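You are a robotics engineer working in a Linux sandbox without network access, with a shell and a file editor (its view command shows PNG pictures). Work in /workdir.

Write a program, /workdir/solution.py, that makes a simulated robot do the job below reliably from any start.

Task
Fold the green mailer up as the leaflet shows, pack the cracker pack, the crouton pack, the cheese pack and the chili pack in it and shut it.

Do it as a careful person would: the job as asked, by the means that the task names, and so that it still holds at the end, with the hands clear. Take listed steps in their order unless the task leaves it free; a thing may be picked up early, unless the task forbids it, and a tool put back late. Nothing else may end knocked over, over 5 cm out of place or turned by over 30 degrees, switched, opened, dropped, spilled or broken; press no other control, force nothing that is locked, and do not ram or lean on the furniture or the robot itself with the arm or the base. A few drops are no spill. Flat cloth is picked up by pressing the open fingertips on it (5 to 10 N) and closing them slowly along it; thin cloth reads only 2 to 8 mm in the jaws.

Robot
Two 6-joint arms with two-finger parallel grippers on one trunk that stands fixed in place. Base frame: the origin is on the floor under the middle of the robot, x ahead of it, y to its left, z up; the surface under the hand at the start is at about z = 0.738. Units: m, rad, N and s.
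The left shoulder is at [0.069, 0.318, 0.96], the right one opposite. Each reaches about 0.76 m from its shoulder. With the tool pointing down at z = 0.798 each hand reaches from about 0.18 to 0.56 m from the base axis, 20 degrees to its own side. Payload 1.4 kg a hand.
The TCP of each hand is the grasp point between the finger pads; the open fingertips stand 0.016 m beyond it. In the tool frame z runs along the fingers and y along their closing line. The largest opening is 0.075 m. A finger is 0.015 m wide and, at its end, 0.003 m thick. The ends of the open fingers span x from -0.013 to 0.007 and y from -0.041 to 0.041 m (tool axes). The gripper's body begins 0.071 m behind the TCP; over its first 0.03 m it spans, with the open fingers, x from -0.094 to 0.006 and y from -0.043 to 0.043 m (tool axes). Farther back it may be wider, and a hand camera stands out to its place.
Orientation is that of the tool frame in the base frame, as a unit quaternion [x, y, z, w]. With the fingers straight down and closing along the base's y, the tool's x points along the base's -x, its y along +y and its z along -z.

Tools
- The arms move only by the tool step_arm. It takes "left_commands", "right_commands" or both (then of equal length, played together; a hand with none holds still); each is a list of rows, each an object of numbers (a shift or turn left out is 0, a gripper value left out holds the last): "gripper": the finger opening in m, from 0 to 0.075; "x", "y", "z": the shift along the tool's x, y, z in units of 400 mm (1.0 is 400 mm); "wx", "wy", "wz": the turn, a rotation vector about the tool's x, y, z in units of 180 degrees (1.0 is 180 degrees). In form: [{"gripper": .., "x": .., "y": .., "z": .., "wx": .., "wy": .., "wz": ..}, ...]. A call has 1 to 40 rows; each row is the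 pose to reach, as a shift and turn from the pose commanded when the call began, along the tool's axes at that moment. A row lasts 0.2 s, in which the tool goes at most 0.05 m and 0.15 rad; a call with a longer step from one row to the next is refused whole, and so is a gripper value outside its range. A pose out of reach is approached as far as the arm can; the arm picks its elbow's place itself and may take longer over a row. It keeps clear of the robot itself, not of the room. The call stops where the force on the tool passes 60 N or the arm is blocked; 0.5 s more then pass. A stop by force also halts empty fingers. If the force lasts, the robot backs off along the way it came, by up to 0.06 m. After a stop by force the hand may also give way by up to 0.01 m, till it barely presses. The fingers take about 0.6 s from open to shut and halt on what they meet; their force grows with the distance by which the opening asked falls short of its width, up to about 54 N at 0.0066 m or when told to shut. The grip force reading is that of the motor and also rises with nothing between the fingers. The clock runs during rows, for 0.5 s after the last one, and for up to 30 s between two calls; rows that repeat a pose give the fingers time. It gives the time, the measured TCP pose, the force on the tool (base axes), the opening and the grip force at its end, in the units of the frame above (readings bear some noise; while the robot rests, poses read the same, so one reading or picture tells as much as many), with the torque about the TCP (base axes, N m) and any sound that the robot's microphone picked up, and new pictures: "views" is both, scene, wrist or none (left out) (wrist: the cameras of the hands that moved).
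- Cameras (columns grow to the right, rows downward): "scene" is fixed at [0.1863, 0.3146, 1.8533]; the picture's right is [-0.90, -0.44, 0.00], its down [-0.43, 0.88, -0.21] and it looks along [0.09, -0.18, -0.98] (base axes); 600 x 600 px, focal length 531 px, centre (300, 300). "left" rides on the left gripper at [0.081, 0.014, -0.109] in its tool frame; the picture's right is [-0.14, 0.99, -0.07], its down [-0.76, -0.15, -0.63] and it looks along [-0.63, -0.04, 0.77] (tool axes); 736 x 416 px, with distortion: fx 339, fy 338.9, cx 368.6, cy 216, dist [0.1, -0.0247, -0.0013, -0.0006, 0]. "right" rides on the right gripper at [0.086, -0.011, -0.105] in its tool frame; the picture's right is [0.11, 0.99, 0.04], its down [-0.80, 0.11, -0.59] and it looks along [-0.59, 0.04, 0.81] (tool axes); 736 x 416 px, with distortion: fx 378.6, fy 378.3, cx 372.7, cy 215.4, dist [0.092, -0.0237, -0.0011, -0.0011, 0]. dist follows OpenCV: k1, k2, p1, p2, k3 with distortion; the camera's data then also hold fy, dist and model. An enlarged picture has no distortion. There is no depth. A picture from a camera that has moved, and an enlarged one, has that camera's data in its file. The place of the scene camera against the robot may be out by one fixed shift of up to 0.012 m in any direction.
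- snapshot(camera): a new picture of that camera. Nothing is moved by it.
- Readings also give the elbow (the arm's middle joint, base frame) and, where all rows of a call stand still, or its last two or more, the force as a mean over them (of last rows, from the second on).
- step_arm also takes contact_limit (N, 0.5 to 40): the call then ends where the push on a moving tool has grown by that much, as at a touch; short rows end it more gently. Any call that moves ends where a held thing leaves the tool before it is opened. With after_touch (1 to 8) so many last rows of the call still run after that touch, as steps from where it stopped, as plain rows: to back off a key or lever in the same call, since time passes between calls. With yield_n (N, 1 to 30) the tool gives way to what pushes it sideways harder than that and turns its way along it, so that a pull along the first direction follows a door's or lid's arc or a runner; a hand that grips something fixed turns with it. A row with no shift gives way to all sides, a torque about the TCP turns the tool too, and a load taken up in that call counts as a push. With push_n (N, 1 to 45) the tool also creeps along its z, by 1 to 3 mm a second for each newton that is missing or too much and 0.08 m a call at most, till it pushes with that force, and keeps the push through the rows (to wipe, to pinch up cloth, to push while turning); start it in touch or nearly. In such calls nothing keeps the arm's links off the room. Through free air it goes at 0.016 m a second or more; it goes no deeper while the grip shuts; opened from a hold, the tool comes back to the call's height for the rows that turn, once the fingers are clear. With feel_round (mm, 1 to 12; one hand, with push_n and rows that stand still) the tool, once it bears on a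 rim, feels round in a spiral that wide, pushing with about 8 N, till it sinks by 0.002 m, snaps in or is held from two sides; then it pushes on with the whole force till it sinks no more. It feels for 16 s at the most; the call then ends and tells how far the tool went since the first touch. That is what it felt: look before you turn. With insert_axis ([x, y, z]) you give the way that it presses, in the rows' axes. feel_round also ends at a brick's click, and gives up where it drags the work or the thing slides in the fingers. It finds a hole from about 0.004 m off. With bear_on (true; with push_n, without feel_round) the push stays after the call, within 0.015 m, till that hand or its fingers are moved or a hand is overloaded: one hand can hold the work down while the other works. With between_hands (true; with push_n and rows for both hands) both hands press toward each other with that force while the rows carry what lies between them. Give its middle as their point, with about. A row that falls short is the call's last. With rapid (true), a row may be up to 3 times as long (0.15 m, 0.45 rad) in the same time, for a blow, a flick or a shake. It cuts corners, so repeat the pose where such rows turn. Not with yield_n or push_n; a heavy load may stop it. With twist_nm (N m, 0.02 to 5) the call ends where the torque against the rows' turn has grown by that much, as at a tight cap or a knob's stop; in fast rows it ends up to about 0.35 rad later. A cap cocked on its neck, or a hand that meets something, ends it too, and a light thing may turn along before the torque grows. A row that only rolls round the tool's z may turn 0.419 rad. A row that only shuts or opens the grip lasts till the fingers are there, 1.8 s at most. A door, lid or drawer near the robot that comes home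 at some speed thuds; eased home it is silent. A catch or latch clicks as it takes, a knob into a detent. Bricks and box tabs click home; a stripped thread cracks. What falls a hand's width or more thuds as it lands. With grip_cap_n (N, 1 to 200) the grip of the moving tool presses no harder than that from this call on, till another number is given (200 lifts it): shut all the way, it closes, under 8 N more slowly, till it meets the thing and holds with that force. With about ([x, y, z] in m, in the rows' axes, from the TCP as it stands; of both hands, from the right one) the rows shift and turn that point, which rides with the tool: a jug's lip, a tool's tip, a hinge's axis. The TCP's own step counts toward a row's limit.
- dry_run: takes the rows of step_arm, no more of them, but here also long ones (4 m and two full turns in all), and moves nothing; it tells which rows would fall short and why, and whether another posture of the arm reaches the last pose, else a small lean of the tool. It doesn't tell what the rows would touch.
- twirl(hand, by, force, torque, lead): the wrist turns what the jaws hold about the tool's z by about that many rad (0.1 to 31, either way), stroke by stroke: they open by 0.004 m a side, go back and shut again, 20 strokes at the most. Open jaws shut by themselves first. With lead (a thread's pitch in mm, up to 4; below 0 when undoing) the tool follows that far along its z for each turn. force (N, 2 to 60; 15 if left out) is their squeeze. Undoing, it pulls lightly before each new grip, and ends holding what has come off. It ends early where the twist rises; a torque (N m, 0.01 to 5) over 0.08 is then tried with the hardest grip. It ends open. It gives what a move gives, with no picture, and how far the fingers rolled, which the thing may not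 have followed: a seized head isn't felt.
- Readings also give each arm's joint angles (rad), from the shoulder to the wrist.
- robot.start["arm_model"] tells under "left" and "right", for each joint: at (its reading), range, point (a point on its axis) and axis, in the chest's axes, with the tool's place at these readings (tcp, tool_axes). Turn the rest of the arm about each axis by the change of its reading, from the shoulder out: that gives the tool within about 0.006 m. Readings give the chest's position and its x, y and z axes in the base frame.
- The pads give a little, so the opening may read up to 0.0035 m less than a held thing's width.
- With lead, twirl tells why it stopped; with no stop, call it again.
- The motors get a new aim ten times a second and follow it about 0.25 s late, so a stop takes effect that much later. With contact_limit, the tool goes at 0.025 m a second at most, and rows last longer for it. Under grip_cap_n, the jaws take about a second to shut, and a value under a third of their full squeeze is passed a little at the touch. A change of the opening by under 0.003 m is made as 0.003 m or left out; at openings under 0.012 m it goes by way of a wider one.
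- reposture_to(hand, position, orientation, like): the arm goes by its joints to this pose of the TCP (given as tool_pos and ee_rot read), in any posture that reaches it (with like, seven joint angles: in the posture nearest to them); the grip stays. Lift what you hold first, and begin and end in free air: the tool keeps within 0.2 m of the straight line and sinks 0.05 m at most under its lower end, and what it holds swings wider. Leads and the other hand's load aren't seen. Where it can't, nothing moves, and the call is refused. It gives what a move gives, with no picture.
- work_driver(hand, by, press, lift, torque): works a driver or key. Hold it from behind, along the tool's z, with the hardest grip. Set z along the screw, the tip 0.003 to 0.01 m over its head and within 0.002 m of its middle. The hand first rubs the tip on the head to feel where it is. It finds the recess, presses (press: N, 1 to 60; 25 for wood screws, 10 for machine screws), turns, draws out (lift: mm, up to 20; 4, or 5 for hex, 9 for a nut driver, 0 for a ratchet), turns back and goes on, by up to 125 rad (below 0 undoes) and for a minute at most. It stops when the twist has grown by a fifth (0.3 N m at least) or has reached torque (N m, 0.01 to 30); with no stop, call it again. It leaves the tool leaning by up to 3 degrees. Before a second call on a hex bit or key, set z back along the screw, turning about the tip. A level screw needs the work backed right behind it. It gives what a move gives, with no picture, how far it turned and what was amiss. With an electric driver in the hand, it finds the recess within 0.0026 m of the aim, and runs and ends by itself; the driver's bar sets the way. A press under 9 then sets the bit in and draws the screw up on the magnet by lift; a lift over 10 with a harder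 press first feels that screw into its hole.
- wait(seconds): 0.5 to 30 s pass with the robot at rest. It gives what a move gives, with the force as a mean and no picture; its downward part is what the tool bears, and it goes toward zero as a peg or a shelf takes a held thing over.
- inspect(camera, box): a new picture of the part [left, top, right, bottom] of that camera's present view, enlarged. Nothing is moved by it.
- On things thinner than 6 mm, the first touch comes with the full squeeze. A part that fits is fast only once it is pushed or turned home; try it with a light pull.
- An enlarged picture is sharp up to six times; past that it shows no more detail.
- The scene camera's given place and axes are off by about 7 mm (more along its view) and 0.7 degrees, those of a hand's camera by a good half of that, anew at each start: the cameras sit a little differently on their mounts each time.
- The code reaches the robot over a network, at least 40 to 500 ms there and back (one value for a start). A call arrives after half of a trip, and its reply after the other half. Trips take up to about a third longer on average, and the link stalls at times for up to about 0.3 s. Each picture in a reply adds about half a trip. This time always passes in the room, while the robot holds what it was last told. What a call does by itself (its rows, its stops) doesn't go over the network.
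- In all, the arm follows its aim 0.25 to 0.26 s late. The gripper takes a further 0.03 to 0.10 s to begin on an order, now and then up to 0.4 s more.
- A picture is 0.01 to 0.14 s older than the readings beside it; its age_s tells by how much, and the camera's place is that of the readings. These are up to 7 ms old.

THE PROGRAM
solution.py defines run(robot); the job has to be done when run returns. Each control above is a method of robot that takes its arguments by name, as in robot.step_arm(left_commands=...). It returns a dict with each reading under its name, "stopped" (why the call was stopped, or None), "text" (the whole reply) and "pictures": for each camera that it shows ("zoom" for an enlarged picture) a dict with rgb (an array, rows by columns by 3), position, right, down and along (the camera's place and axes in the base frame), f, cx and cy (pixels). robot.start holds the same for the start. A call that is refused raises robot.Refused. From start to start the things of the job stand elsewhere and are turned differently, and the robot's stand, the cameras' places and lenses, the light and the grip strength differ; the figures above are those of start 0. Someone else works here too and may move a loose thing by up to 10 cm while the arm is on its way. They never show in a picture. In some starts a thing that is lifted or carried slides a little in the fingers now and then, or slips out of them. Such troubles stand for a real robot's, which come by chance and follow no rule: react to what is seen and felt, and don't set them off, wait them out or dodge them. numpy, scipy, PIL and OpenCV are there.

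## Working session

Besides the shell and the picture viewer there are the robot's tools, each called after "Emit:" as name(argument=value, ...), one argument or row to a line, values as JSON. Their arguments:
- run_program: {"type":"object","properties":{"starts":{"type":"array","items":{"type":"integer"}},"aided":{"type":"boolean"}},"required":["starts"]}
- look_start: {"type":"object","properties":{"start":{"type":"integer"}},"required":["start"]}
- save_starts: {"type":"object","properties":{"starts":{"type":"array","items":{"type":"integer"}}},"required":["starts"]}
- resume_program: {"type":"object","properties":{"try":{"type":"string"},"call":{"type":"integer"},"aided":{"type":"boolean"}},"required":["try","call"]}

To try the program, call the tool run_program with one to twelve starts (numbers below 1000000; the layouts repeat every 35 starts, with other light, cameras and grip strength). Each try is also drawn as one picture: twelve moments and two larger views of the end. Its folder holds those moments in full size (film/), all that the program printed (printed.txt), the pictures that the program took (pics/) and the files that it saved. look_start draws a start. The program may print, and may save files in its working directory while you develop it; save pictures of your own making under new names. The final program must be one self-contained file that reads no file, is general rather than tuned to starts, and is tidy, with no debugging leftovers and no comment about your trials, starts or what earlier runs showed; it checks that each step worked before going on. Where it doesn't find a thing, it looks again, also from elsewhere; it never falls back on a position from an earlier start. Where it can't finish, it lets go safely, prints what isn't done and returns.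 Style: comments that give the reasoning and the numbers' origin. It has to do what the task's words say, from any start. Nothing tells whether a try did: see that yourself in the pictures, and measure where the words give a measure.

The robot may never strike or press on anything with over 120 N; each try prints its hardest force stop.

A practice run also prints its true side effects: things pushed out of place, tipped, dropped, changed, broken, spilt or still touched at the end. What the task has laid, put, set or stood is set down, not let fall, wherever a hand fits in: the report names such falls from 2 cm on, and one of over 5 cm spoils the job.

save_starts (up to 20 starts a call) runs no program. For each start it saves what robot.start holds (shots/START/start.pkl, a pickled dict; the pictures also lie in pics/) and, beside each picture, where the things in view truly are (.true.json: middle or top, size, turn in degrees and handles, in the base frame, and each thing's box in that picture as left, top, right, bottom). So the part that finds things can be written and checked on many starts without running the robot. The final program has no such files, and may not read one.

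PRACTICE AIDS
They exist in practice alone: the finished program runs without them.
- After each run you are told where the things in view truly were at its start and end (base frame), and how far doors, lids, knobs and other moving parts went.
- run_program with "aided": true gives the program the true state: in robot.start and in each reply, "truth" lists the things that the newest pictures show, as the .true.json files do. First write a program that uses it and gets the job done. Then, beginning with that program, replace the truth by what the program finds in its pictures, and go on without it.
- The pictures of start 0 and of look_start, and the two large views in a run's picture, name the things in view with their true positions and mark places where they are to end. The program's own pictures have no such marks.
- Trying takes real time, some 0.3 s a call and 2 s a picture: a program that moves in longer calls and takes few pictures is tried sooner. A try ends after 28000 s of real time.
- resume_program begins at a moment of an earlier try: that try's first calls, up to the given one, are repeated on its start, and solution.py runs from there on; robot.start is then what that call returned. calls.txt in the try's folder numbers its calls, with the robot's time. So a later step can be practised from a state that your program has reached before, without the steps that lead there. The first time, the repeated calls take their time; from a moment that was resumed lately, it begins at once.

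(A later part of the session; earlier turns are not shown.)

```bash
cd /workdir && cat src/b_vision.py
```

```text
# ---------------------------------------------------------------- seeing the mailer

class View:
    """A picture without distortion, with its camera and its pixels sorted by colour."""

    def __init__(self, picture, arm=None):
        self.lens = np.array([[picture["f"], 0, picture["cx"] - 0.5],
                              [0, picture.get("fy", picture["f"]), picture["cy"] - 0.5],
                              [0, 0, 1]])
        self.rgb = np.ascontiguousarray(picture["rgb"], np.uint8)
        if picture.get("dist") is not None:
            self.rgb = cv2.undistort(self.rgb, self.lens, np.array(picture["dist"], float))
        self.arm = arm
        self.given = (arm and arm.read, 1000 * np.array(picture["position"]),
                      np.array([picture["right"], picture["down"], picture["along"]]).T)
        self.place_camera()
        self.free = np.float32(self.rgb.any(-1))        # what the hand itself doesn't hide
        for part in hand_shape(arm.width, 4) if arm else ():
            tip, axes = arm.place()
            cv2.fillPoly(self.free, [cv2.convexHull(np.int32(self.pixels(tip + part @ axes.T)))], 0)
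        self.sort_pixels()

    def sort_pixels(self):
        """Sets the masks of the board, the table, the packs, and of what tells of the board."""
        # Of their summed channels, the board has about 0.12 more green than red, and the table
        # and the board's cut edges at least 0.14 more red than blue.
        red, green, blue = cv2.split(cv2.GaussianBlur(self.rgb.astype(np.float32), (0, 0), 0.7))
        total = red + green + blue + 20
        warmth = (red - blue) / total
        greenness = (green - red) / total * ((warmth < 0.17) & (green > blue))
        board = np.median(np.append(greenness[greenness > 0.065], 0.12))
        self.mask = np.float32(np.clip((greenness / board - 0.25) / 0.3, 0, 1))
        known = np.uint8((self.mask > 0.5) | (warmth > 0.07))
        known = cv2.erode(cv2.dilate(known, np.ones((5, 5))), np.ones((7, 7))) * self.free
        # In log colour ratios, the wood, grey things and their blends lie within 0.05 of one
        # line, and the packs' yellow, orange, red and blue 0.15 to 1 away from it.
        logs = np.log(cv2.GaussianBlur(self.rgb.astype(np.float32), (0, 0), 1) + 10)
        ratios = logs[..., :2] - logs[..., 1:]
        wood = np.median(np.vstack([ratios[(known > 0) & (self.mask < 0.1)], [0.25, 0.25]]), 0)
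        share = np.clip(ratios @ wood / (wood @ wood), 0, 1.15)
        vivid = np.linalg.norm(ratios - share[..., None] * wood, axis=-1) > 0.125
        self.wood = np.float32(share > 0.6) * self.free
        self.vivid = np.float32(vivid & (self.mask < 0.3)) * self.free
        # What is neither board nor table (the robot, a pack) may hide either, and tells nothing.
        packs = cv2.dilate(cv2.erode(self.vivid, np.ones((3, 3))), np.ones((7, 7)))
        self.known = known * (1 - packs)

    def place_camera(self):
        self.position, self.axes = self.arm.camera(*self.given) if self.arm else self.given[1:]

    def pixels(self, points):
        local = (points - self.position) @ self.axes
        depth = np.maximum(local[..., 2:], 10)
        return local[..., :2] / depth * np.diag(self.lens)[:2] + self.lens[:2, 2]

    def spot(self, pixel, height):
        """The point at this height that a pixel shows."""
        ray = self.axes @ np.linalg.solve(self.lens, (*pixel, 1))
        return self.position + ray * (height - self.position[2]) / min(ray[2], -1e-3)

    def sample(self, image, points):
        """The image's values at a grid of points; 0 outside the picture."""
        return cv2.remap(image, self.pixels(points).astype(np.float32), None, cv2.INTER_LINEAR)


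def blank_panels():
    """The die-cut as measured in pictures of the flat blank: for each panel its parent, the
    way it extends from its crease, the crease's distance that way, and its outline. X runs
    along the mailer to its right and Y toward the lid, from the middle of its floor."""
    def both(*half):
        return list(half) + [(-x, y) for x, y in reversed(half)]

    panels = {
        "floor": (None, None, None, both((103.2, -64), (103.2, 64))),
        "front wall": ("floor", (0, -1), 64, both(
            (100, -64), (100, -126.4), (11, -126.4), (9.5, -121), (4, -116))),
        "back wall": ("floor", (0, 1), 64, both((100, 64), (100, 127.1))),
        "lid": ("back wall", (0, 1), 127.1, both((92.2, 127.1), (92.2, 251.7))),
        "tuck flap": ("lid", (0, 1), 251.7, both(
            (87.7, 251.7), (87.7, 290), (82, 302.5), (69, 309.6))),
    }
    ear = [(100, 66.3), (155, 66.3), (159.5, 71.7), (159.5, 109), (134, 123), (100, 125.3)]
    for side, word in SIDE_NAME.items():
        for name, parent, crease, outline in (
                ("front ear", "front wall", 100, [(x, -y) for x, y in ear]),
                ("back ear", "back wall", 100, ear),
                ("outer wall", "floor", 103.2,
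                 [(103.2, -65.3), (166.3, -65.3), (166.3, 65.3), (103.2, 65.3)]),
                ("wall top", word + " outer wall", 166.3,
                 [(166.3, -63), (173.1, -61), (173.1, 61), (166.3, 63)]),
                ("inner wall", word + " wall top", 173.1,
                 [(173.1, -61), (233.8, -58), (233.8, 58), (173.1, 61)]),
                ("lid wing", "lid", 92.2,
                 [(92.2, 130), (102, 131.8), (109.3, 135.5), (120, 144), (130, 156), (146, 182),
                  (146, 226.5), (92.2, 246)])):
            panels[word + " " + name] = (parent, (side, 0), crease,
                                         [(side * x, y) for x, y in outline])
    return panels


BOARD = 3.0
PANELS = blank_panels()
OUTLINES = [np.array([(x, y, 0) for x, y in panel[3]], float) for panel in PANELS.values()]
CORNERS = np.concatenate(OUTLINES)
PANEL_NUMBERS = np.arange(len(PANELS))[:, None]
PANEL_MAP = np.full((701, 701), -1, np.int32)    # the panel at each mm of the flat blank
for _index, _outline in enumerate(OUTLINES):
    cv2.fillPoly(PANEL_MAP, [np.int32(16 * (_outline[:, :2] + 350))], _index, shift=4)


def panel_at(points):
    cells = np.clip(points[..., :2] + 350.5, 0, 700).astype(int)
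    return PANEL_MAP[cells[..., 1], cells[..., 0]]


def cut_edges():
    """The cut edges in short pieces, and the slots: their panels, corners and outward directions."""
    names, pieces = list(PANELS), []
    for index, outline in enumerate(OUTLINES):
        sense = np.sign(cv2.contourArea(np.float32(outline[:, :2]), oriented=True))
        for a, b in zip(outline, np.roll(outline, -1, 0)):
            length = np.linalg.norm(b - a)
            out = sense * np.cross(b - a, UP) / length
            marks = np.linspace(a, b, int(length / 10) + 2)
            for c, d in zip(marks, marks[1:]):
                other = panel_at((c + d) / 2 + 2 * out)
                if other < 0 or not (PANELS[names[other]][0] == names[index]
                                     or PANELS[names[index]][0] == names[other]):
                    half = UP * BOARD / 2
                    pieces.append((index, [c - half, d - half, d + half, c + half], out))
    slot = np.array([(94.9, 21, 1.5), (98.5, 21, 1.5), (98.5, 46.3, 1.5), (94.9, 46.3, 1.5)])
    pieces += [(0, slot * (x, y, 1), UP) for x in (-1, 1) for y in (-1, 1)]
    return [np.array(column) for column in zip(*pieces)]


EDGE_PANEL, EDGE_CORNERS, EDGE_OUT = cut_edges()
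STANCE = ("x", "y", "yaw")
POSE = ("x", "y", "z", "roll", "pitch", "yaw")


class Thing(dict):
    """The values that describe a thing (z is the table's height), found by drawing it as a
    view would show it and comparing that with the view's mask."""

    def __missing__(self, name):
        return 0.0

    def but(self, changes):
        return type(self)({**self, **changes})

    @property
    def axes(self):
        return rx(self["roll"]) @ ry(self["pitch"]) @ rz(self["yaw"])

    def at(self, *point):
        """A point of the thing's frame (Z from the table) in the base frame."""
        return np.array([self["x"], self["y"], self["z"]]) + self.axes @ point

    def local(self, point):
        return (point - self.at(0, 0, 0)) @ self.axes

    def aim(self, point, axes, force=(0, 0, 0), **more):
        """An aim given in the thing's frame."""
        return Aim(self.at(*point), self.axes @ axes, self.axes @ force, **more)

    def misfit(self, views, blur):
        """The difference between drawing and pictures, smoothed over blur pixels."""
        parts = []
        for view in views:
            gap = (self.draw(view) - view.mask) * view.known
            gap = cv2.resize(gap, None, fx=1 / blur, fy=1 / blur, interpolation=cv2.INTER_AREA)
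            parts.append(blur * cv2.GaussianBlur(gap, (0, 0), 1).ravel())
        return np.concatenate(parts)

    def mismatch(self, views, blur=2):
        """About the number of pixels that the drawing gets wrong."""
        return float(np.sum(self.misfit(views, blur) ** 2))

    def scanned(self, views, choices, blur=3):
        """This thing with that one of the choices of changes that the views bear out best."""
        return min(map(self.but, choices), key=lambda thing: thing.mismatch(views, blur))

    def fitted(self, views, names, blurs=(8, 4, 2)):
        """This thing with the named values fitted to the views, from coarse to fine."""
        # Each unit moves the outline by about a millimetre.
        units = np.array([0.3 if name in POSE[3:] else 1.0 for name in names])
        best = self

        def moved(by):
            return best.but({name: best[name] + d for name, d in zip(names, by * units)})

        for blur in blurs:
            gap = best.misfit(views, blur)
            for _ in range(8):
                slopes = np.array([moved(d).misfit(views, blur) - moved(-d).misfit(views, blur)
                                   for d in np.eye(len(names)) * blur / 4]) / (blur / 2)
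                # The damping leaves alone what the views don't show.
                step = -np.linalg.solve(slopes @ slopes.T + np.eye(len(names)) / blur, slopes @ gap)
                trials = [(thing.misfit(views, blur), thing)
                          for thing in (moved(step * gain) for gain in (0.5, 1, 2))]
                trial_gap, trial = min(trials, key=lambda pair: pair[0] @ pair[0])
                if trial_gap @ trial_gap >= gap @ gap:
                    break
                gap, best = trial_gap, trial
                if np.abs(step).max() < blur / 10:
                    break
        return best


class Mailer(Thing):
    """The mailer's pose and, under each panel's name, how far its crease is folded."""

    def frames(self):
        """The turns and the shifts that take the flat blank's points to each panel."""
        frames = {"floor": (self.axes, self.at(0, 0, BOARD / 2))}
        for name, (parent, way, crease, _) in list(PANELS.items())[1:]:
            axes, shift = frames[parent]
            pivot = crease * np.array([*way, 0])
            folded = axes @ turn(np.radians(self[name]) * np.array([way[1], -way[0], 0]))
            frames[name] = (folded, shift + (axes - folded) @ pivot)
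        return [np.array(column) for column in zip(*frames.values())]

    def crossed(self, starts, ends):
        """For each panel and each of these lines, whether the line passes through the panel."""
        axes, shifts = self.frames()
        starts, ends = ((points - shifts[:, None]) @ axes for points in (starts, ends))
        share = starts[..., 2] / (starts[..., 2] - ends[..., 2] + 1e-9)
        hits = panel_at(starts + share[..., None] * (ends - starts))
        return (hits == PANEL_NUMBERS) & (share > 0) & (share < 1)

    def draw(self, view):
        """1 where the view would show the green faces, else 0."""
        axes, shifts = self.frames()
        image = np.zeros(view.mask.shape, np.uint8)
        for outline, frame, shift in zip(OUTLINES, axes, shifts):
            for face in (-BOARD / 2, BOARD / 2):
                corners = view.pixels((outline + face * UP) @ frame.T + shift)
                cv2.fillPoly(image, [np.int32(16 * corners)], 1, shift=4)
        # Cut edges are tan. One shows if it faces the camera and no other panel lies between.
        quads = EDGE_CORNERS @ axes[EDGE_PANEL].transpose(0, 2, 1) + shifts[EDGE_PANEL, None]
        eyes = np.einsum("pi,pij->pj", view.position - shifts, axes)
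        facing = np.sum((eyes[EDGE_PANEL] - EDGE_CORNERS.mean(1)) * EDGE_OUT, 1) > 0
        quads, others = quads[facing], EDGE_PANEL[facing] != PANEL_NUMBERS
        hidden = (self.crossed(quads.mean(1), view.position) & others).any(0)
        if not hidden.all():
            cv2.fillPoly(image, np.int32(16 * view.pixels(quads[~hidden])), 0, shift=4)
        return image

    def doubt(self, views):
        """The share of its drawing that the views don't show as board; all, if they hide it."""
        drawn = [self.draw(view) * view.known for view in views]
        green = sum(np.sum(part * view.mask) for part, view in zip(drawn, views))
        return 1 - green / max(sum(map(np.sum, drawn)), 4000)

    def in_way_of(self, aim):
        """Whether the hand would come within 3 mm of the board at this aim."""
        return any(self.crossed(*(aim.tip + part @ aim.axes.T)[np.triu_indices(len(part), 1), :]).any()
                   for part in hand_shape(aim.grip, 3))


CELL = 5.0                             # of the maps of the table seen from above


def table_grid(height):
    x, y = np.meshgrid(np.arange(-150, 1100, CELL), np.arange(-750, 950, CELL))
    return np.dstack([x, y, np.full_like(x, height)])


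def find_blank(view, height):
    """Searches the whole table for the flat blank; None if the view shows too little of it."""
    grid = table_grid(height)
    votes = view.sample((2 * view.mask - 1) * view.known, grid)
    reach = int(350 / CELL)
    x, y = np.meshgrid(*[CELL * np.arange(-reach, reach + 1)] * 2)
    found = []
    for yaw in range(-270, 90, 4):
        shape = np.float32(panel_at(np.dstack([x, y, 0 * x]) @ rz(yaw)) >= 0)
        pattern = 2 * shape - cv2.dilate(shape, np.ones((7, 7)))
        _, score, _, (column, row) = cv2.minMaxLoc(cv2.matchTemplate(votes, pattern, cv2.TM_CCORR))
        found.append((score / np.abs(pattern).sum(), yaw, *grid[row + reach, column + reach]))
    score, yaw, x, y, z = max(found)
    return Mailer(x=x, y=y, z=z, yaw=yaw) if score > 0.35 else None


def sight_blank(view, guess):
    """The flat blank's place and axes in the camera's frame; None if it doesn't fit well."""
    for start in (guess, None):
        start = start or find_blank(view, guess["z"])
        if start:
            seen = start.fitted([view], STANCE, (16,)).fitted([view], POSE)
            if np.sum(seen.draw(view) * view.known) > 15000 and seen.doubt([view]) < 0.04:
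                return (seen.at(0, 0, 0) - view.position) @ view.axes, view.axes.T @ seen.axes
    return None


def calibrate(arms, batches):
    """Sets the arms' errors so that all sightings of a batch agree on one blank, lying level.

    A batch is a list of (view, place, axes) as sight_blank gives them. Returns the last blank."""
    def seen(view, place, axes):
        view.place_camera()
        return view.position + view.axes @ place, view.axes @ axes

    def gaps(values):
        for arm, error in zip(arms, np.split(values[:count], 2)):
            arm.error = error * ERROR_SIZE
        rows = [values[:count]]
        for batch, (x, y, yaw) in zip(batches, values[count + 1:].reshape(-1, 3)):
            for place, axes in (seen(*sighting) for sighting in batch):
                # One sighting is good to about 1 mm and 0.2 degrees; wild ones count less.
                gap = np.r_[place - (x, y, values[count]), turn_of(axes @ rz(-yaw)) / 0.0035]
                rows.append(gap / (1 + gap @ gap / 25) ** 0.25)
        return np.concatenate(rows)

    count = 2 * len(ERROR_SIZE)
    firsts = [seen(*batch[0]) for batch in batches]
    start = np.concatenate([arm.error / ERROR_SIZE for arm in arms] + [firsts[0][0][2:]]
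                           + [(*place[:2], heading(axes[:, 0])) for place, axes in firsts])
    values = start + least_squares(lambda d: gaps(start + d), 0 * start, method="lm",
                                   ftol=1e-3).x
    gaps(values)
    return Mailer(x=values[-3], y=values[-2], z=values[count], yaw=wrap(values[-1] + 90) - 90)


# ---------------------------------------------------------------- seeing the table and the packs

PACK_HEIGHT = 17.0                     # all four, within 2 mm


class Pack(Thing):
    """A pack lying flat, its length along its X."""

    @property
    def span(self):
        """Its size between the jaws."""
        return self["length" if self["endwise"] else "width"]

    def draw(self, view):
        corners = np.array([self.at(x * self["length"], y * self["width"], z) for x in (-0.5, 0.5)
                            for y in (-0.5, 0.5) for z in (0, PACK_HEIGHT)])
        hull = cv2.convexHull(np.int32(16 * view.pixels(corners)))
        return cv2.fillPoly(np.zeros(view.mask.shape, np.uint8), [hull], 1, shift=4)


def outlines_of(mask):
    return cv2.findContours(np.uint8(mask), cv2.RETR_EXTERNAL, cv2.CHAIN_APPROX_NONE)[0]


def pack_around(points, height):
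    """The smallest pack that covers these points of the table."""
    (x, y), (a, b), yaw = cv2.minAreaRect(np.float32(points)[:, :2].copy())
    return Pack(x=x, y=y, z=height, yaw=yaw + 90 * (b > a), length=max(a, b), width=min(a, b))


def packs_in(view, height, without=()):
    """The packs that a near view shows whole on ground of this height, less the given ones."""
    clear = view.free
    for pack in without:
        clear = clear * (1 - cv2.dilate(pack.draw(view), np.ones((11, 11))))
    vivid = cv2.morphologyEx(view.vivid * clear, cv2.MORPH_OPEN, np.ones((3, 3)))
    packs = []
    for outline in outlines_of(cv2.morphologyEx(vivid, cv2.MORPH_CLOSE, np.ones((5, 5)))):
        hull = cv2.convexHull(outline)
        pack = pack_around([view.spot(pixel, height + PACK_HEIGHT) for pixel in hull[:, 0]], height)
        if 25 < pack["width"] and pack["length"] < 130:
            blob = copy(view)
            blob.mask, blob.known = cv2.fillPoly(0 * vivid, [hull], 1), clear
            pack = pack.fitted([blob], STANCE + ("length", "width"), (4, 2))
            if pack["width"] > pack["length"]:
                pack.update(length=pack["width"], width=pack["length"], yaw=pack["yaw"] + 90)
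            if (45 < pack["length"] < 90 and 30 < pack["width"] < 58
                    and pack.mismatch([blob]) < 0.06 * blob.mask.sum()):
                packs.append(pack)
    return packs


class Table:
    """A map of the table: where it is bare, and where things of a pack's colour and size lie."""

    def __init__(self, views, blank):
        self.grid = table_grid(blank["z"])
        total, top, vivid = np.zeros((3, *self.grid.shape[:2]))
        for view in views:
            # Steep, near views count most; the scene camera, which is uncalibrated, least.
            away = view.position - self.grid
            weight = (away[..., 2] / np.sum(away ** 2, -1) * 400) ** 2 * (1 if view.arm else 0.01)
            total += weight * view.sample(view.free, self.grid)
            top += weight * view.sample(np.maximum(view.wood, view.vivid), self.grid)
            vivid += weight * view.sample(view.vivid, self.grid + UP * PACK_HEIGHT / 2)
        covered = np.uint8(panel_at(blank.local(self.grid)) >= 0) | (vivid > 0.4 * total)
        self.top = cv2.morphologyEx(np.uint8(top > 0.6 * total) | covered, cv2.MORPH_CLOSE,
                                    np.ones((5, 5)))
        self.packs = []
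        for outline in outlines_of(cv2.morphologyEx(np.uint8(vivid > 0.4 * total), cv2.MORPH_CLOSE,
                                                    np.ones((3, 3)))):
            pack = pack_around(self.grid[outline[:, 0, 1], outline[:, 0, 0]], blank["z"])
            near = np.linalg.norm(self.grid - pack.at(0, 0, 0), axis=-1)
            if (20 < pack["width"] and 35 < pack["length"] < 125 and self.top[near < 70].mean() > 0.6
                    and np.linalg.norm(blank.local(pack.at(0, 0, 0))) < 620):
                self.packs.append(pack)
                self.top[near < pack["width"] / 2] = 1
        self.find_strip(total > 0, blank)

    def find_strip(self, seen, blank):
        """The widest free strip before the robot: from the table's edge to the leaflet."""
        middle = blank.at(0, 60, 0)
        others = self.grid[seen & (cv2.morphologyEx(1 - self.top, cv2.MORPH_OPEN,
                                                    np.ones((7, 7))) > 0)]
        strips = []
        for yaw in range(-45, 46):
            ahead, aside = ((others - middle) @ rz(yaw)).T[:2]
            ahead = np.append(ahead[np.abs(aside) < 280], (-400, 500))
            near, far = ahead[ahead < 0].max(), ahead[ahead > 0].min()
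            strips.append((far - near, yaw, near, far))
        _, self.yaw, near, far = max(strips)
        self.ahead = rz(self.yaw)[:, 0]
        self.edge, self.leaflet = middle @ self.ahead + (near, far)

    def room(self, points):
        """How far points lie within the table's top."""
        depth = CELL * cv2.distanceTransform(self.top, cv2.DIST_L2, 5)
        cells = np.int32((np.array(points) - self.grid[0, 0]) / CELL + 0.5)
        return depth[cells[..., 1], cells[..., 0]]
```

```bash
cd /workdir && cat src/c_setup.py
```

```text
# ---------------------------------------------------------------- getting ready

CAMERA = np.array([83.0, 0.0, -123.0])           # of a hand: tool axes, from the tip
SIGHT = 30.0       # the angle from the fingers' line at which it sees best between them
NOMINAL_TABLE = 738.0
PACK_GRIP = 4.0    # thin cartons of a few grams: ample to hold them, too little to crush them


def distance(one, other):
    return np.hypot(one["x"] - other["x"], one["y"] - other["y"])


def plan_pushes(blank, goal, table):
    """A few pushes on its edges that bring the flat blank to the goal: (point, way, poses).

    A fingertip slides on the board as easily as the board on the table, so it can't be dragged.
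    Pushed slowly, its middle (60 mm toward the lid) goes along the force, and it turns by the
    force's lever over the square of its radius of gyration (150 mm). Places are complex here."""
    def pose_of(thing):
        return complex(*thing.at(0, 60, 0)[:2]), np.exp(1j * np.radians(thing["yaw"]))

    def miss(place, spin):
        return np.hypot(abs(place - end), 170 * np.angle(spin / end_spin))

    edges = [(233.8, 180), (233.8 + 50j, 180), (205 + 59.5j, -90), (205 - 59.5j, 90),
             (159.5 + 95j, 180), (159.5 - 95j, 180), (30 - 126.4j, 90), (85 - 126.4j, 90),
             (146 + 205j, 180), (87.7 + 278j, 180), (45 + 309.6j, -90)]
    edges += [(-np.conj(point), 180 - normal) for point, normal in edges]
    points, ways = np.array([(point - 60j, np.exp(1j * np.radians(normal + slant)))
                             for point, normal in edges for slant in (-14, 0, 14)]).T[..., None]
    curl = (np.conj(points) * ways).imag / 150 ** 2 + 1e-9
    spins = np.exp(1j * curl * np.r_[0:40:8, 40:161:15] / abs(ways + 1j * curl * points))
    shifts = ways * (spins - 1) / (1j * curl)
    hull = cv2.convexHull(np.float32(CORNERS[:, :2]))[:, 0] @ (1, 1j) - 60j
    ahead = np.exp(-1j * np.radians(table.yaw))
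    (end, end_spin), start = pose_of(goal), pose_of(blank)
    # It may come within 5 mm of the leaflet, or stay as near as it is.
    limit = max(table.leaflet - 5, ((start[0] + start[1] * hull) * ahead).real.max() + 1)
    beam, best = [(*start, [])], (miss(*start), [])
    for depth in range(1, 7):
        place, spin = np.array([state[:2] for state in beam]).T[..., None, None]
        place, spin = place + spin * shifts, spin * spins
        finger = place + spin * (points - 12 * ways)
        depth_of = (finger * ahead).real
        allowed = ((finger.real > 205) & (depth_of < table.leaflet - 60)
                   & ((place * ahead).real > table.edge + 70)
                   & (((place[..., None] + spin[..., None] * hull) * ahead).real.max(-1) < limit))
        # All through a push, one arm reaches the finger's place, either on the table or off it.
        allowed = np.any([np.logical_and.accumulate(
            allowed & ground & (abs(abs(finger - shoulder) - 392) < 182), -1)
            for shoulder in (60 + 300j, 60 - 300j)
            for ground in (depth_of > table.edge + 15, depth_of < table.edge - 35)], 0)
        misses = np.where(allowed, miss(place, spin), np.inf)
        misses[..., 0] = np.inf
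        order = np.argsort(misses, None)[:np.isfinite(misses).sum()]
        if not len(order):
            break
        kinds = (np.round(place / 20) + 1000 * np.round(np.angle(spin) / 0.1)).flat[order]
        kept = order[np.sort(np.unique(kinds, return_index=True)[1])[:150]]
        beam = [(place[b, k, n], spin[b, k, n], beam[b][2] + [(k, place[b, k, :n + 1], spin[b, k, :n + 1])])
                for b, k, n in zip(*np.unravel_index(kept, misses.shape))]
        # One more push has to gain 7 mm, and a miss of 8 mm is as good as none.
        best = min(best, (max(miss(*beam[0][:2]), 8) + 7 * depth, beam[0][2]), key=lambda plan: plan[0])
    return [(np.array([points[k, 0].real, points[k, 0].imag + 60, 0]),
             np.array([ways[k, 0].real, ways[k, 0].imag, 0]),
             [blank.but(dict(x=p.real, y=p.imag, yaw=np.angle(s, deg=True)))
              for p, s in zip(places - 60j * turns, turns)]) for k, places, turns in best[1]]


class Bench:
    """The robot at its table: looking, calibrating, and moving the blank and the packs about."""

    def __init__(self, robot):
        self.rig = Rig(robot)
        self.arms = self.rig.arms
        self.mailer = Mailer(x=400, z=NOMINAL_TABLE, yaw=-90)    # only where to look at first
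        self.table, self.batches, self.packs = None, [], []
        self.load = None               # the hand that holds a pack, and the aim it took it up at

    def outlook(self, side, target=None):
        """The hand's place out of the way, from which its camera looks at the target."""
        target = self.mailer.at(0, 0, 30) if target is None else target
        camera = np.array([190.0, -265.0 * side, self.mailer["z"] + 310])
        ray = target - camera
        lean = np.clip(np.degrees(np.arctan2(np.hypot(*ray[:2]), -ray[2])) - SIGHT, 8, 60)
        axes = rz(np.clip(heading(ray), -80, 80)) @ ry(-lean) @ downward(180)
        return Aim(camera - axes @ CAMERA, axes, grip=75, swing=True, pace=40)

    def withdraw(self, target=None, sides=(LEFT, RIGHT)):
        self.rig.move({side: [self.outlook(side, target)] * 2 for side in sides})
        for side in sides:
            self.rig.anchor(side)

    def lookout(self, side, bearing):
        """A high place from which the hand's camera sweeps the table at a bearing outward."""
        axes = rz(-side * bearing) @ downward(180)
        return Aim(self.arms[side].shoulder - 215 * axes[:, 0] + 20 * UP, axes, grip=75, swing=True, pace=40)

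    def locate_blank(self):
        """Finds the flat blank anew, with whichever camera shows it."""
        for side, bearing in ((0, 0), (LEFT, -35), (RIGHT, -35), (LEFT, 15), (RIGHT, 15)):
            if side:
                self.rig.move({side: [self.lookout(side, bearing)], -side: [self.lookout(-side, 15)]})
            view = self.rig.view(side) if side else self.rig.overview()
            blank = find_blank(view, self.mailer["z"])
            if blank:
                self.mailer = blank.fitted([view], STANCE)
                return
        raise Trouble("the flat mailer is nowhere to be seen")

    def sighting_places(self, side, count):
        """Places from which the hand's camera sees the blank, in postures far apart."""
        arm, dice, aims = self.arms[side], np.random.default_rng(len(self.batches)), []
        bearing = heading(self.mailer.at(0, 0, 0) - arm.shoulder)
        for lean, tilt, roll, x, y, reach in dice.uniform((-10, -45, -95, -50, 0, 250),
                                                          (40, 45, 95, 50, 90, 420), (600, 6)):
            axes = rz(bearing) @ ry(-lean) @ rx(tilt) @ downward(180 + roll)
            ray = axes @ (-sin(SIGHT), 0, cos(SIGHT))
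            camera = self.mailer.at(x, y, 0) - reach * ray
            aim = Aim(camera - axes @ CAMERA, axes, grip=75, swing=True, pace=40)
            wrist = aim.tip - axes @ WRIST_TO_TIP
            # Well over the table, and clear of the leaflet, the robot's chest and the other arm.
            if (ray[2] < -0.62 and aim.tip[2] > self.mailer["z"] + 90 and arm.margin(aim) > 0.1
                    and all(200 < p[0] < 580 and side * p[1] < 190 for p in (aim.tip, camera, wrist))):
                aims.append(aim)
        postures = np.array([arm.command(aim) for aim in aims]) * (2, 2, 1.5, 1.5, 1.5, 0.7)
        chosen = [0]
        while len(chosen) < count:
            chosen.append(np.linalg.norm(postures[:, None] - postures[chosen], axis=-1).min(1).argmax())
        return [aims[i] for i in sorted(chosen, key=lambda i: postures[i, 5])]

    def calibrate(self, count):
        """Learns both arms' errors from pictures of the flat blank, which it also locates."""
        for _ in range(3):
            views = []
            for side in (LEFT, RIGHT):
                self.rig.go(-side, self.lookout(-side, 45))
                for aim in self.sighting_places(side, count) + [self.outlook(side)]:
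                    self.rig.go(side, aim, aim)
                    views.append(self.rig.view(side))
            self.rig.go(RIGHT, self.lookout(RIGHT, 15))
            # The fits are made twice: the second starts so near that it can't go astray.
            for _ in range(2):
                sightings = [(view, sight_blank(view, self.mailer)) for view in views]
                batch = [(view, *seen) for view, seen in sightings if seen]
                if batch:
                    self.mailer = calibrate(list(self.arms.values()), self.batches + [batch])
            batch = [(view, place, axes) for view, place, axes in batch
                     if np.linalg.norm(self.mailer.local(view.position + view.axes @ place)) < 4]
            # They disagree if someone has moved the blank meanwhile.
            if len(batch) >= 0.8 * len(views):
                self.batches.append(batch)
                return views
            self.locate_blank()
        raise Trouble("the hands' cameras don't agree on where the mailer lies")

    def survey(self):
        """Calibrates the arms and maps the table."""
        self.rig.move({side: [self.lookout(side, 15)] for side in self.arms})
        for side in self.arms:
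            self.rig.anchor(side)
        self.locate_blank()
        self.table = Table(self.calibrate(7) + self.sweep(), self.mailer)
        self.packs = self.table.packs

    def sweep(self):
        """Views of the whole table."""
        views = []
        for bearings in ((55, -45), (15, -10), (-25, 25)):
            self.rig.move({side: [self.lookout(side, bearing)] * 2
                           for side, bearing in zip((LEFT, RIGHT), bearings)})
            views += [self.rig.view(side) for side in self.arms]
        return views + [self.rig.overview()]

    # ------------------------------------------------------------ laying the blank out

    def workplace(self):
        """Where the blank is best folded: between the arms, its lid away from them."""
        table, options = self.table, []
        for x in range(300, 500, 5):
            for y in range(-60, 61, 10):
                for yaw in range(-125, -54, 5):
                    blank = self.mailer.but(dict(x=x, y=y, yaw=yaw))
                    ahead = blank.at(0, 0, 0) @ table.ahead + CORNERS @ (table.ahead @ blank.axes)
                    # The floor lies on the table, and so does the fingertip before each edge
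                    # that it lifts. The front edge may instead stand clear out over the table's.
                    lacks = [12 - (table.leaflet - ahead.max()), (225 - blank.at(0, -126, 0)[0]) / 2]
                    lacks += [15 - (blank.at(side * a, b, 0) @ table.ahead - table.edge)
                              for side in (LEFT, RIGHT) for a, b in ((100, -64), (255, -10))]
                    front = blank.at(0, -126, 0) @ table.ahead - table.edge
                    lacks.append(min(30 - front, front + 20))
                    options.append((20 * np.maximum(lacks, 0).sum() + abs(x - 380) + 1.5 * abs(y)
                                    + 4 * abs(yaw + 90), len(options), blank))
        return min(options)[2]

    def nudge_blank(self, point, way, poses):
        """Pushes the blank's edge at this point with a fingertip, so that it takes the poses."""
        def path(side, bearing, lean):
            aims = []
            for pose, back in [(poses[0], 16)] + [(pose, 3) for pose in poses]:
                tip = pose.at(*(point - back * way))
                tip -= 12 * UP * (tip @ self.table.ahead < self.table.edge - 15)   # an overhang droops
                out = heading(tip - self.arms[side].shoulder)
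                axes = rz(out) @ ry(-lean) @ rz(-out) @ pose.axes @ downward(heading(way) + bearing)
                aims.append(Aim(tip, axes, pose.axes @ way * 1.2 * bool(aims) - 2 * UP, pace=9))
            return min(self.arms[side].margin(*aims), 0.2) - lean / 300, side, aims

        # Any side of the fingers may lead but their sloping one, which would ride up.
        _, side, aims = max((path(side, bearing, lean) for side in self.arms for lean in (0, 10, 20)
                             for bearing in (90, -90, 45, -45, 0)), key=lambda option: option[0])
        self.rig.go(-side, self.lookout(-side, 15))
        self.come_down(side, aims[0], *aims)
        self.lift_off(side, 70 * UP)

    def come_down(self, side, *aims, height=90):
        """Brings the hand over the first aim, where the fingers take their opening, and on."""
        self.rig.go(side, aims[0].shifted(height * UP, force=0 * UP, swing=True, pace=40))
        self.rig.go(side, *[aims[0].shifted(10 * UP, force=0 * UP, pace=25)] * 2)
        self.rig.settle(side)
        return self.rig.go(side, *aims)

    def lift_off(self, side, by):
        """Takes the force off where the hand stands, so that it flicks nothing, and leaves."""
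        arm = self.arms[side]
        eased = Aim(*arm.place(), grip=arm.aim.grip, pace=10)
        self.rig.go(side, eased, eased.shifted(by * 0.2), eased.shifted(by, pace=30))

    def find_again(self):
        """Updates the flat blank's pose."""
        self.withdraw(self.mailer.at(0, 40, 0))
        views = [self.rig.view(side) for side in self.arms]
        guesses = [self.mailer] + [find_blank(view, self.mailer["z"]) for view in views]
        self.mailer = min((guess.fitted(views, STANCE) for guess in guesses if guess),
                          key=lambda blank: blank.mismatch(views))

    def lay_out(self):
        """Clears the workplace of packs and slides the blank there."""
        goal = self.workplace()
        for _ in range(25):
            pushes = plan_pushes(self.mailer, goal, self.table)
            if self.clear_way([pose for push in pushes for pose in push[2]] + [goal],
                              pushes[0][2] if pushes else [self.mailer]):
                self.find_again()
            elif pushes:
                self.nudge_blank(*pushes[0])
                self.find_again()
            else:
                break
        self.calibrate(5)

    # ------------------------------------------------------------ handling the packs

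    def grasps(self, pack, side, leans):
        """The aims that take the pack by its sides or ends, the fingertips 5 mm off the ground."""
        aims = [pack.aim((0, 0, 5), rz(end + 90 * pack["endwise"]) @ ry(lean) @ downward(0), grip=75)
                for lean in leans for end in (0, 180)]
        return [aim for aim in aims if self.arms[side].margin(aim, aim.shifted(90 * UP)) > 0.1
                and (aim.tip + aim.axes @ CAMERA)[0] > 190      # the chest reaches to x = 160
                and not self.mailer.in_way_of(aim)]

    def nearer_arm(self, pack):
        return LEFT if pack["y"] > 0 else RIGHT

    def reach_for(self, side, tip, **more):
        """An aim at this point with the fingers as steep as the arm's reach lets them be."""
        arm = self.arms[side]
        for lean in range(10, 66, 5):
            aim = Aim(tip, rz(heading(tip - arm.shoulder)) @ ry(-lean) @ downward(180 + side * 80), **more)
            if arm.margin(aim) > 0.05:
                break
        return aim

    def sight_pack(self, pack, side):
        """Updates the pack from the hand's present view; False if that doesn't show it."""
        others = [other for other in self.packs if other is not pack]
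        found = packs_in(self.rig.view(side), pack["z"], [other for other in others if other["stowed"]])
        found = [seen for seen in found if distance(seen, pack) < 160
                 and all(distance(seen, other) > 35 for other in others if not other["stowed"])]
        if found:
            pack.update(min(found, key=lambda seen: distance(seen, pack)))
        return bool(found)

    def stray_packs(self, known):
        """Searches the whole table for packs other than the known ones."""
        return [seen for seen in Table(self.sweep(), self.mailer).packs
                if distance(seen, self.mailer) > 85 and all(distance(seen, pack) > 45 for pack in known)]

    def approach(self, pack, side, leans):
        """Looks at the pack from over it, or else from farther off. False if it isn't seen."""
        grasps = self.grasps(pack, side, leans)
        over = grasps[0] if grasps else self.reach_for(side, pack.at(0, 0, PACK_HEIGHT), grip=75)
        over = over.shifted(over.axes @ (22, 0, -85))
        while self.mailer.in_way_of(over.shifted(-15 * UP)):
            over = over.shifted(15 * UP)
        self.rig.go(side, replace(over, swing=True), over)
        if self.sight_pack(pack, side):
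            return True
        self.withdraw(pack.at(0, 0, 0), [side])
        return self.sight_pack(pack, side)

    def draw_near(self, pack, side):
        """Slides a pack that can't be gripped where it lies toward the middle of the arm's reach."""
        way = (self.arms[side].shoulder + (380, 0, 0) - pack.at(0, 0, 0)) * (1, 1, 0)
        way /= np.linalg.norm(way)
        # The leaning fingers are laid over its far edge, which they hook.
        rim = min(np.array([pack["length"], pack["width"]]) / 2 / np.abs(way @ pack.axes + 1e-6)[:2])
        hook = pack.at(0, 0, PACK_HEIGHT - 5) - (rim + 14) * way
        self.rig.go(side, self.reach_for(side, hook + 25 * UP, pace=20),
                    self.reach_for(side, hook, force=-1.5 * UP, pace=6),
                    self.reach_for(side, hook + 90 * way, force=way - 1.5 * UP, pace=8))
        self.lift_off(side, 70 * UP)

    def holds(self, pack, side):
        """Pads and carton give, so the jaws read up to 7 mm less than the pack's width."""
        return -12 < self.arms[side].width - pack.span < 5

    def pick(self, pack, leans=(20, 10, 30)):
        """Takes the pack up; returns the hand's side, and its aim in the pack's own frame."""
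        for _ in range(14):
            side, before = self.nearer_arm(pack), copy(pack)
            arm = self.arms[side]
            if self.arms[-side].aim.tip[2] < pack["z"] + 150:
                self.withdraw(sides=[-side])
            if not self.approach(pack, side, leans):
                strays = self.stray_packs([other for other in self.packs if other is not pack])
                if not strays:
                    raise Trouble("a pack is no longer to be seen")
                found = min(strays, key=lambda seen: distance(seen, pack))
                pack.update({name: found[name] for name in STANCE})
                continue
            if distance(pack, before) > 15 or abs(wrap(pack["yaw"] - before["yaw"], 180)) > 15:
                continue
            grasps = self.grasps(pack, side, leans)
            if not grasps:
                self.draw_near(pack, side)
                continue
            grasp = max(grasps, key=lambda aim: np.trace(aim.axes.T @ arm.aim.axes))
            self.rig.go(side, grasp.shifted(30 * UP, swing=True), grasp.shifted(24 * UP))
            self.rig.settle(side)
            self.rig.go(side, replace(grasp, pace=10), grasp)
            # A finger that has come down on the pack stands 12 mm too high.
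            if arm.place()[0][2] < grasp.tip[2] + 8:
                shut = replace(grasp, grip=0, pace=15)
                self.rig.go(side, shut, grip_cap_n=PACK_GRIP)
                if self.holds(pack, side):
                    self.rig.go(side, shut.shifted(15 * UP))
                    if self.holds(pack, side):
                        self.load, arm.lost_at = (side, shut), None
                        return side, Aim(pack.local(grasp.tip), pack.axes.T @ grasp.axes)
                self.set_down(side, shut, 75)
            self.rig.go(side, grasp.shifted(45 * UP))
        raise Trouble("a pack won't be picked up")

    def carry(self, pack, side, *aims):
        """Leads the held pack along. False if it slips out; it is then to be sought there."""
        arm = self.arms[side]
        self.rig.go(side, *aims)
        if not self.holds(pack, side):
            pack["x"], pack["y"], _ = arm.place()[0] if arm.lost_at is None else arm.lost_at
            self.load = None
        return self.holds(pack, side)

    def set_down(self, side, aim, opening):
        """Lowers the held pack toward this aim till it bears on something, and lets go.

        A free hand lags by up to 3 mm; 5 mm of lag are about 1 N more on the pack."""
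        arm = self.arms[side]
        for height in range(12, -13, -4):
            self.rig.go(side, aim.shifted(height * UP, pace=12))
            if arm.place()[0][2] > arm.aim.tip[2] + 5:
                break
        self.rig.go(side, replace(arm.aim, grip=opening))
        self.load = None
        self.rig.go(side, arm.aim.shifted(32 * UP, pace=10))

    def clear_way(self, route, next_poses):
        """Sets the packs that lie near the blank's next poses aside, off all its route.

        Tells whether there were any."""
        def clearance(poses):
            swept = np.any([panel_at(pose.local(grid)) >= 0 for pose in poses], 0)
            return CELL * cv2.distanceTransform(np.uint8(~swept), cv2.DIST_L2, 5)

        grid = self.table.grid
        clear, soon, room = clearance(route), clearance(next_poses), self.table.room(grid)
        near = [pack for pack in self.packs if pack["moves"] < 3
                and soon.flat[np.linalg.norm(grid - pack.at(0, 0, 0), axis=-1).argmin()] < 75]
        for pack in sorted(near, key=lambda pack: pack["x"]):
            side, hold = self.pick(pack)
            arm = self.arms[side]
            reach = np.linalg.norm((grid - arm.shoulder)[..., :2], axis=-1)
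            lacks = [110 - clear, 2 * (60 - room), 2 * (reach - 520), 2 * (290 - reach), 2 * (280 - grid[..., 0])]
            lacks += [2 * (105 - np.linalg.norm(grid - other.at(0, 0, 0), axis=-1))
                      for other in self.packs if other is not pack]
            cost = 20 * np.maximum(lacks, 0).sum(0) + np.linalg.norm(
                grid[..., :2] - (420, -330 * side), axis=-1)
            spot = grid.reshape(-1, 3)[cost.argmin()]
            yaw = heading(arm.shoulder - spot) - heading(hold.axes[:, 0])
            pack.update(x=spot[0], y=spot[1], yaw=yaw, moves=pack["moves"] + 1)
            aim = pack.aim(hold.tip, hold.axes)
            if self.carry(pack, side, arm.aim.shifted(20 * UP), aim.shifted(35 * UP, swing=True, pace=25)):
                self.set_down(side, aim, 75)
            self.rig.go(side, aim.shifted(90 * UP, grip=75))
        return bool(near)
```

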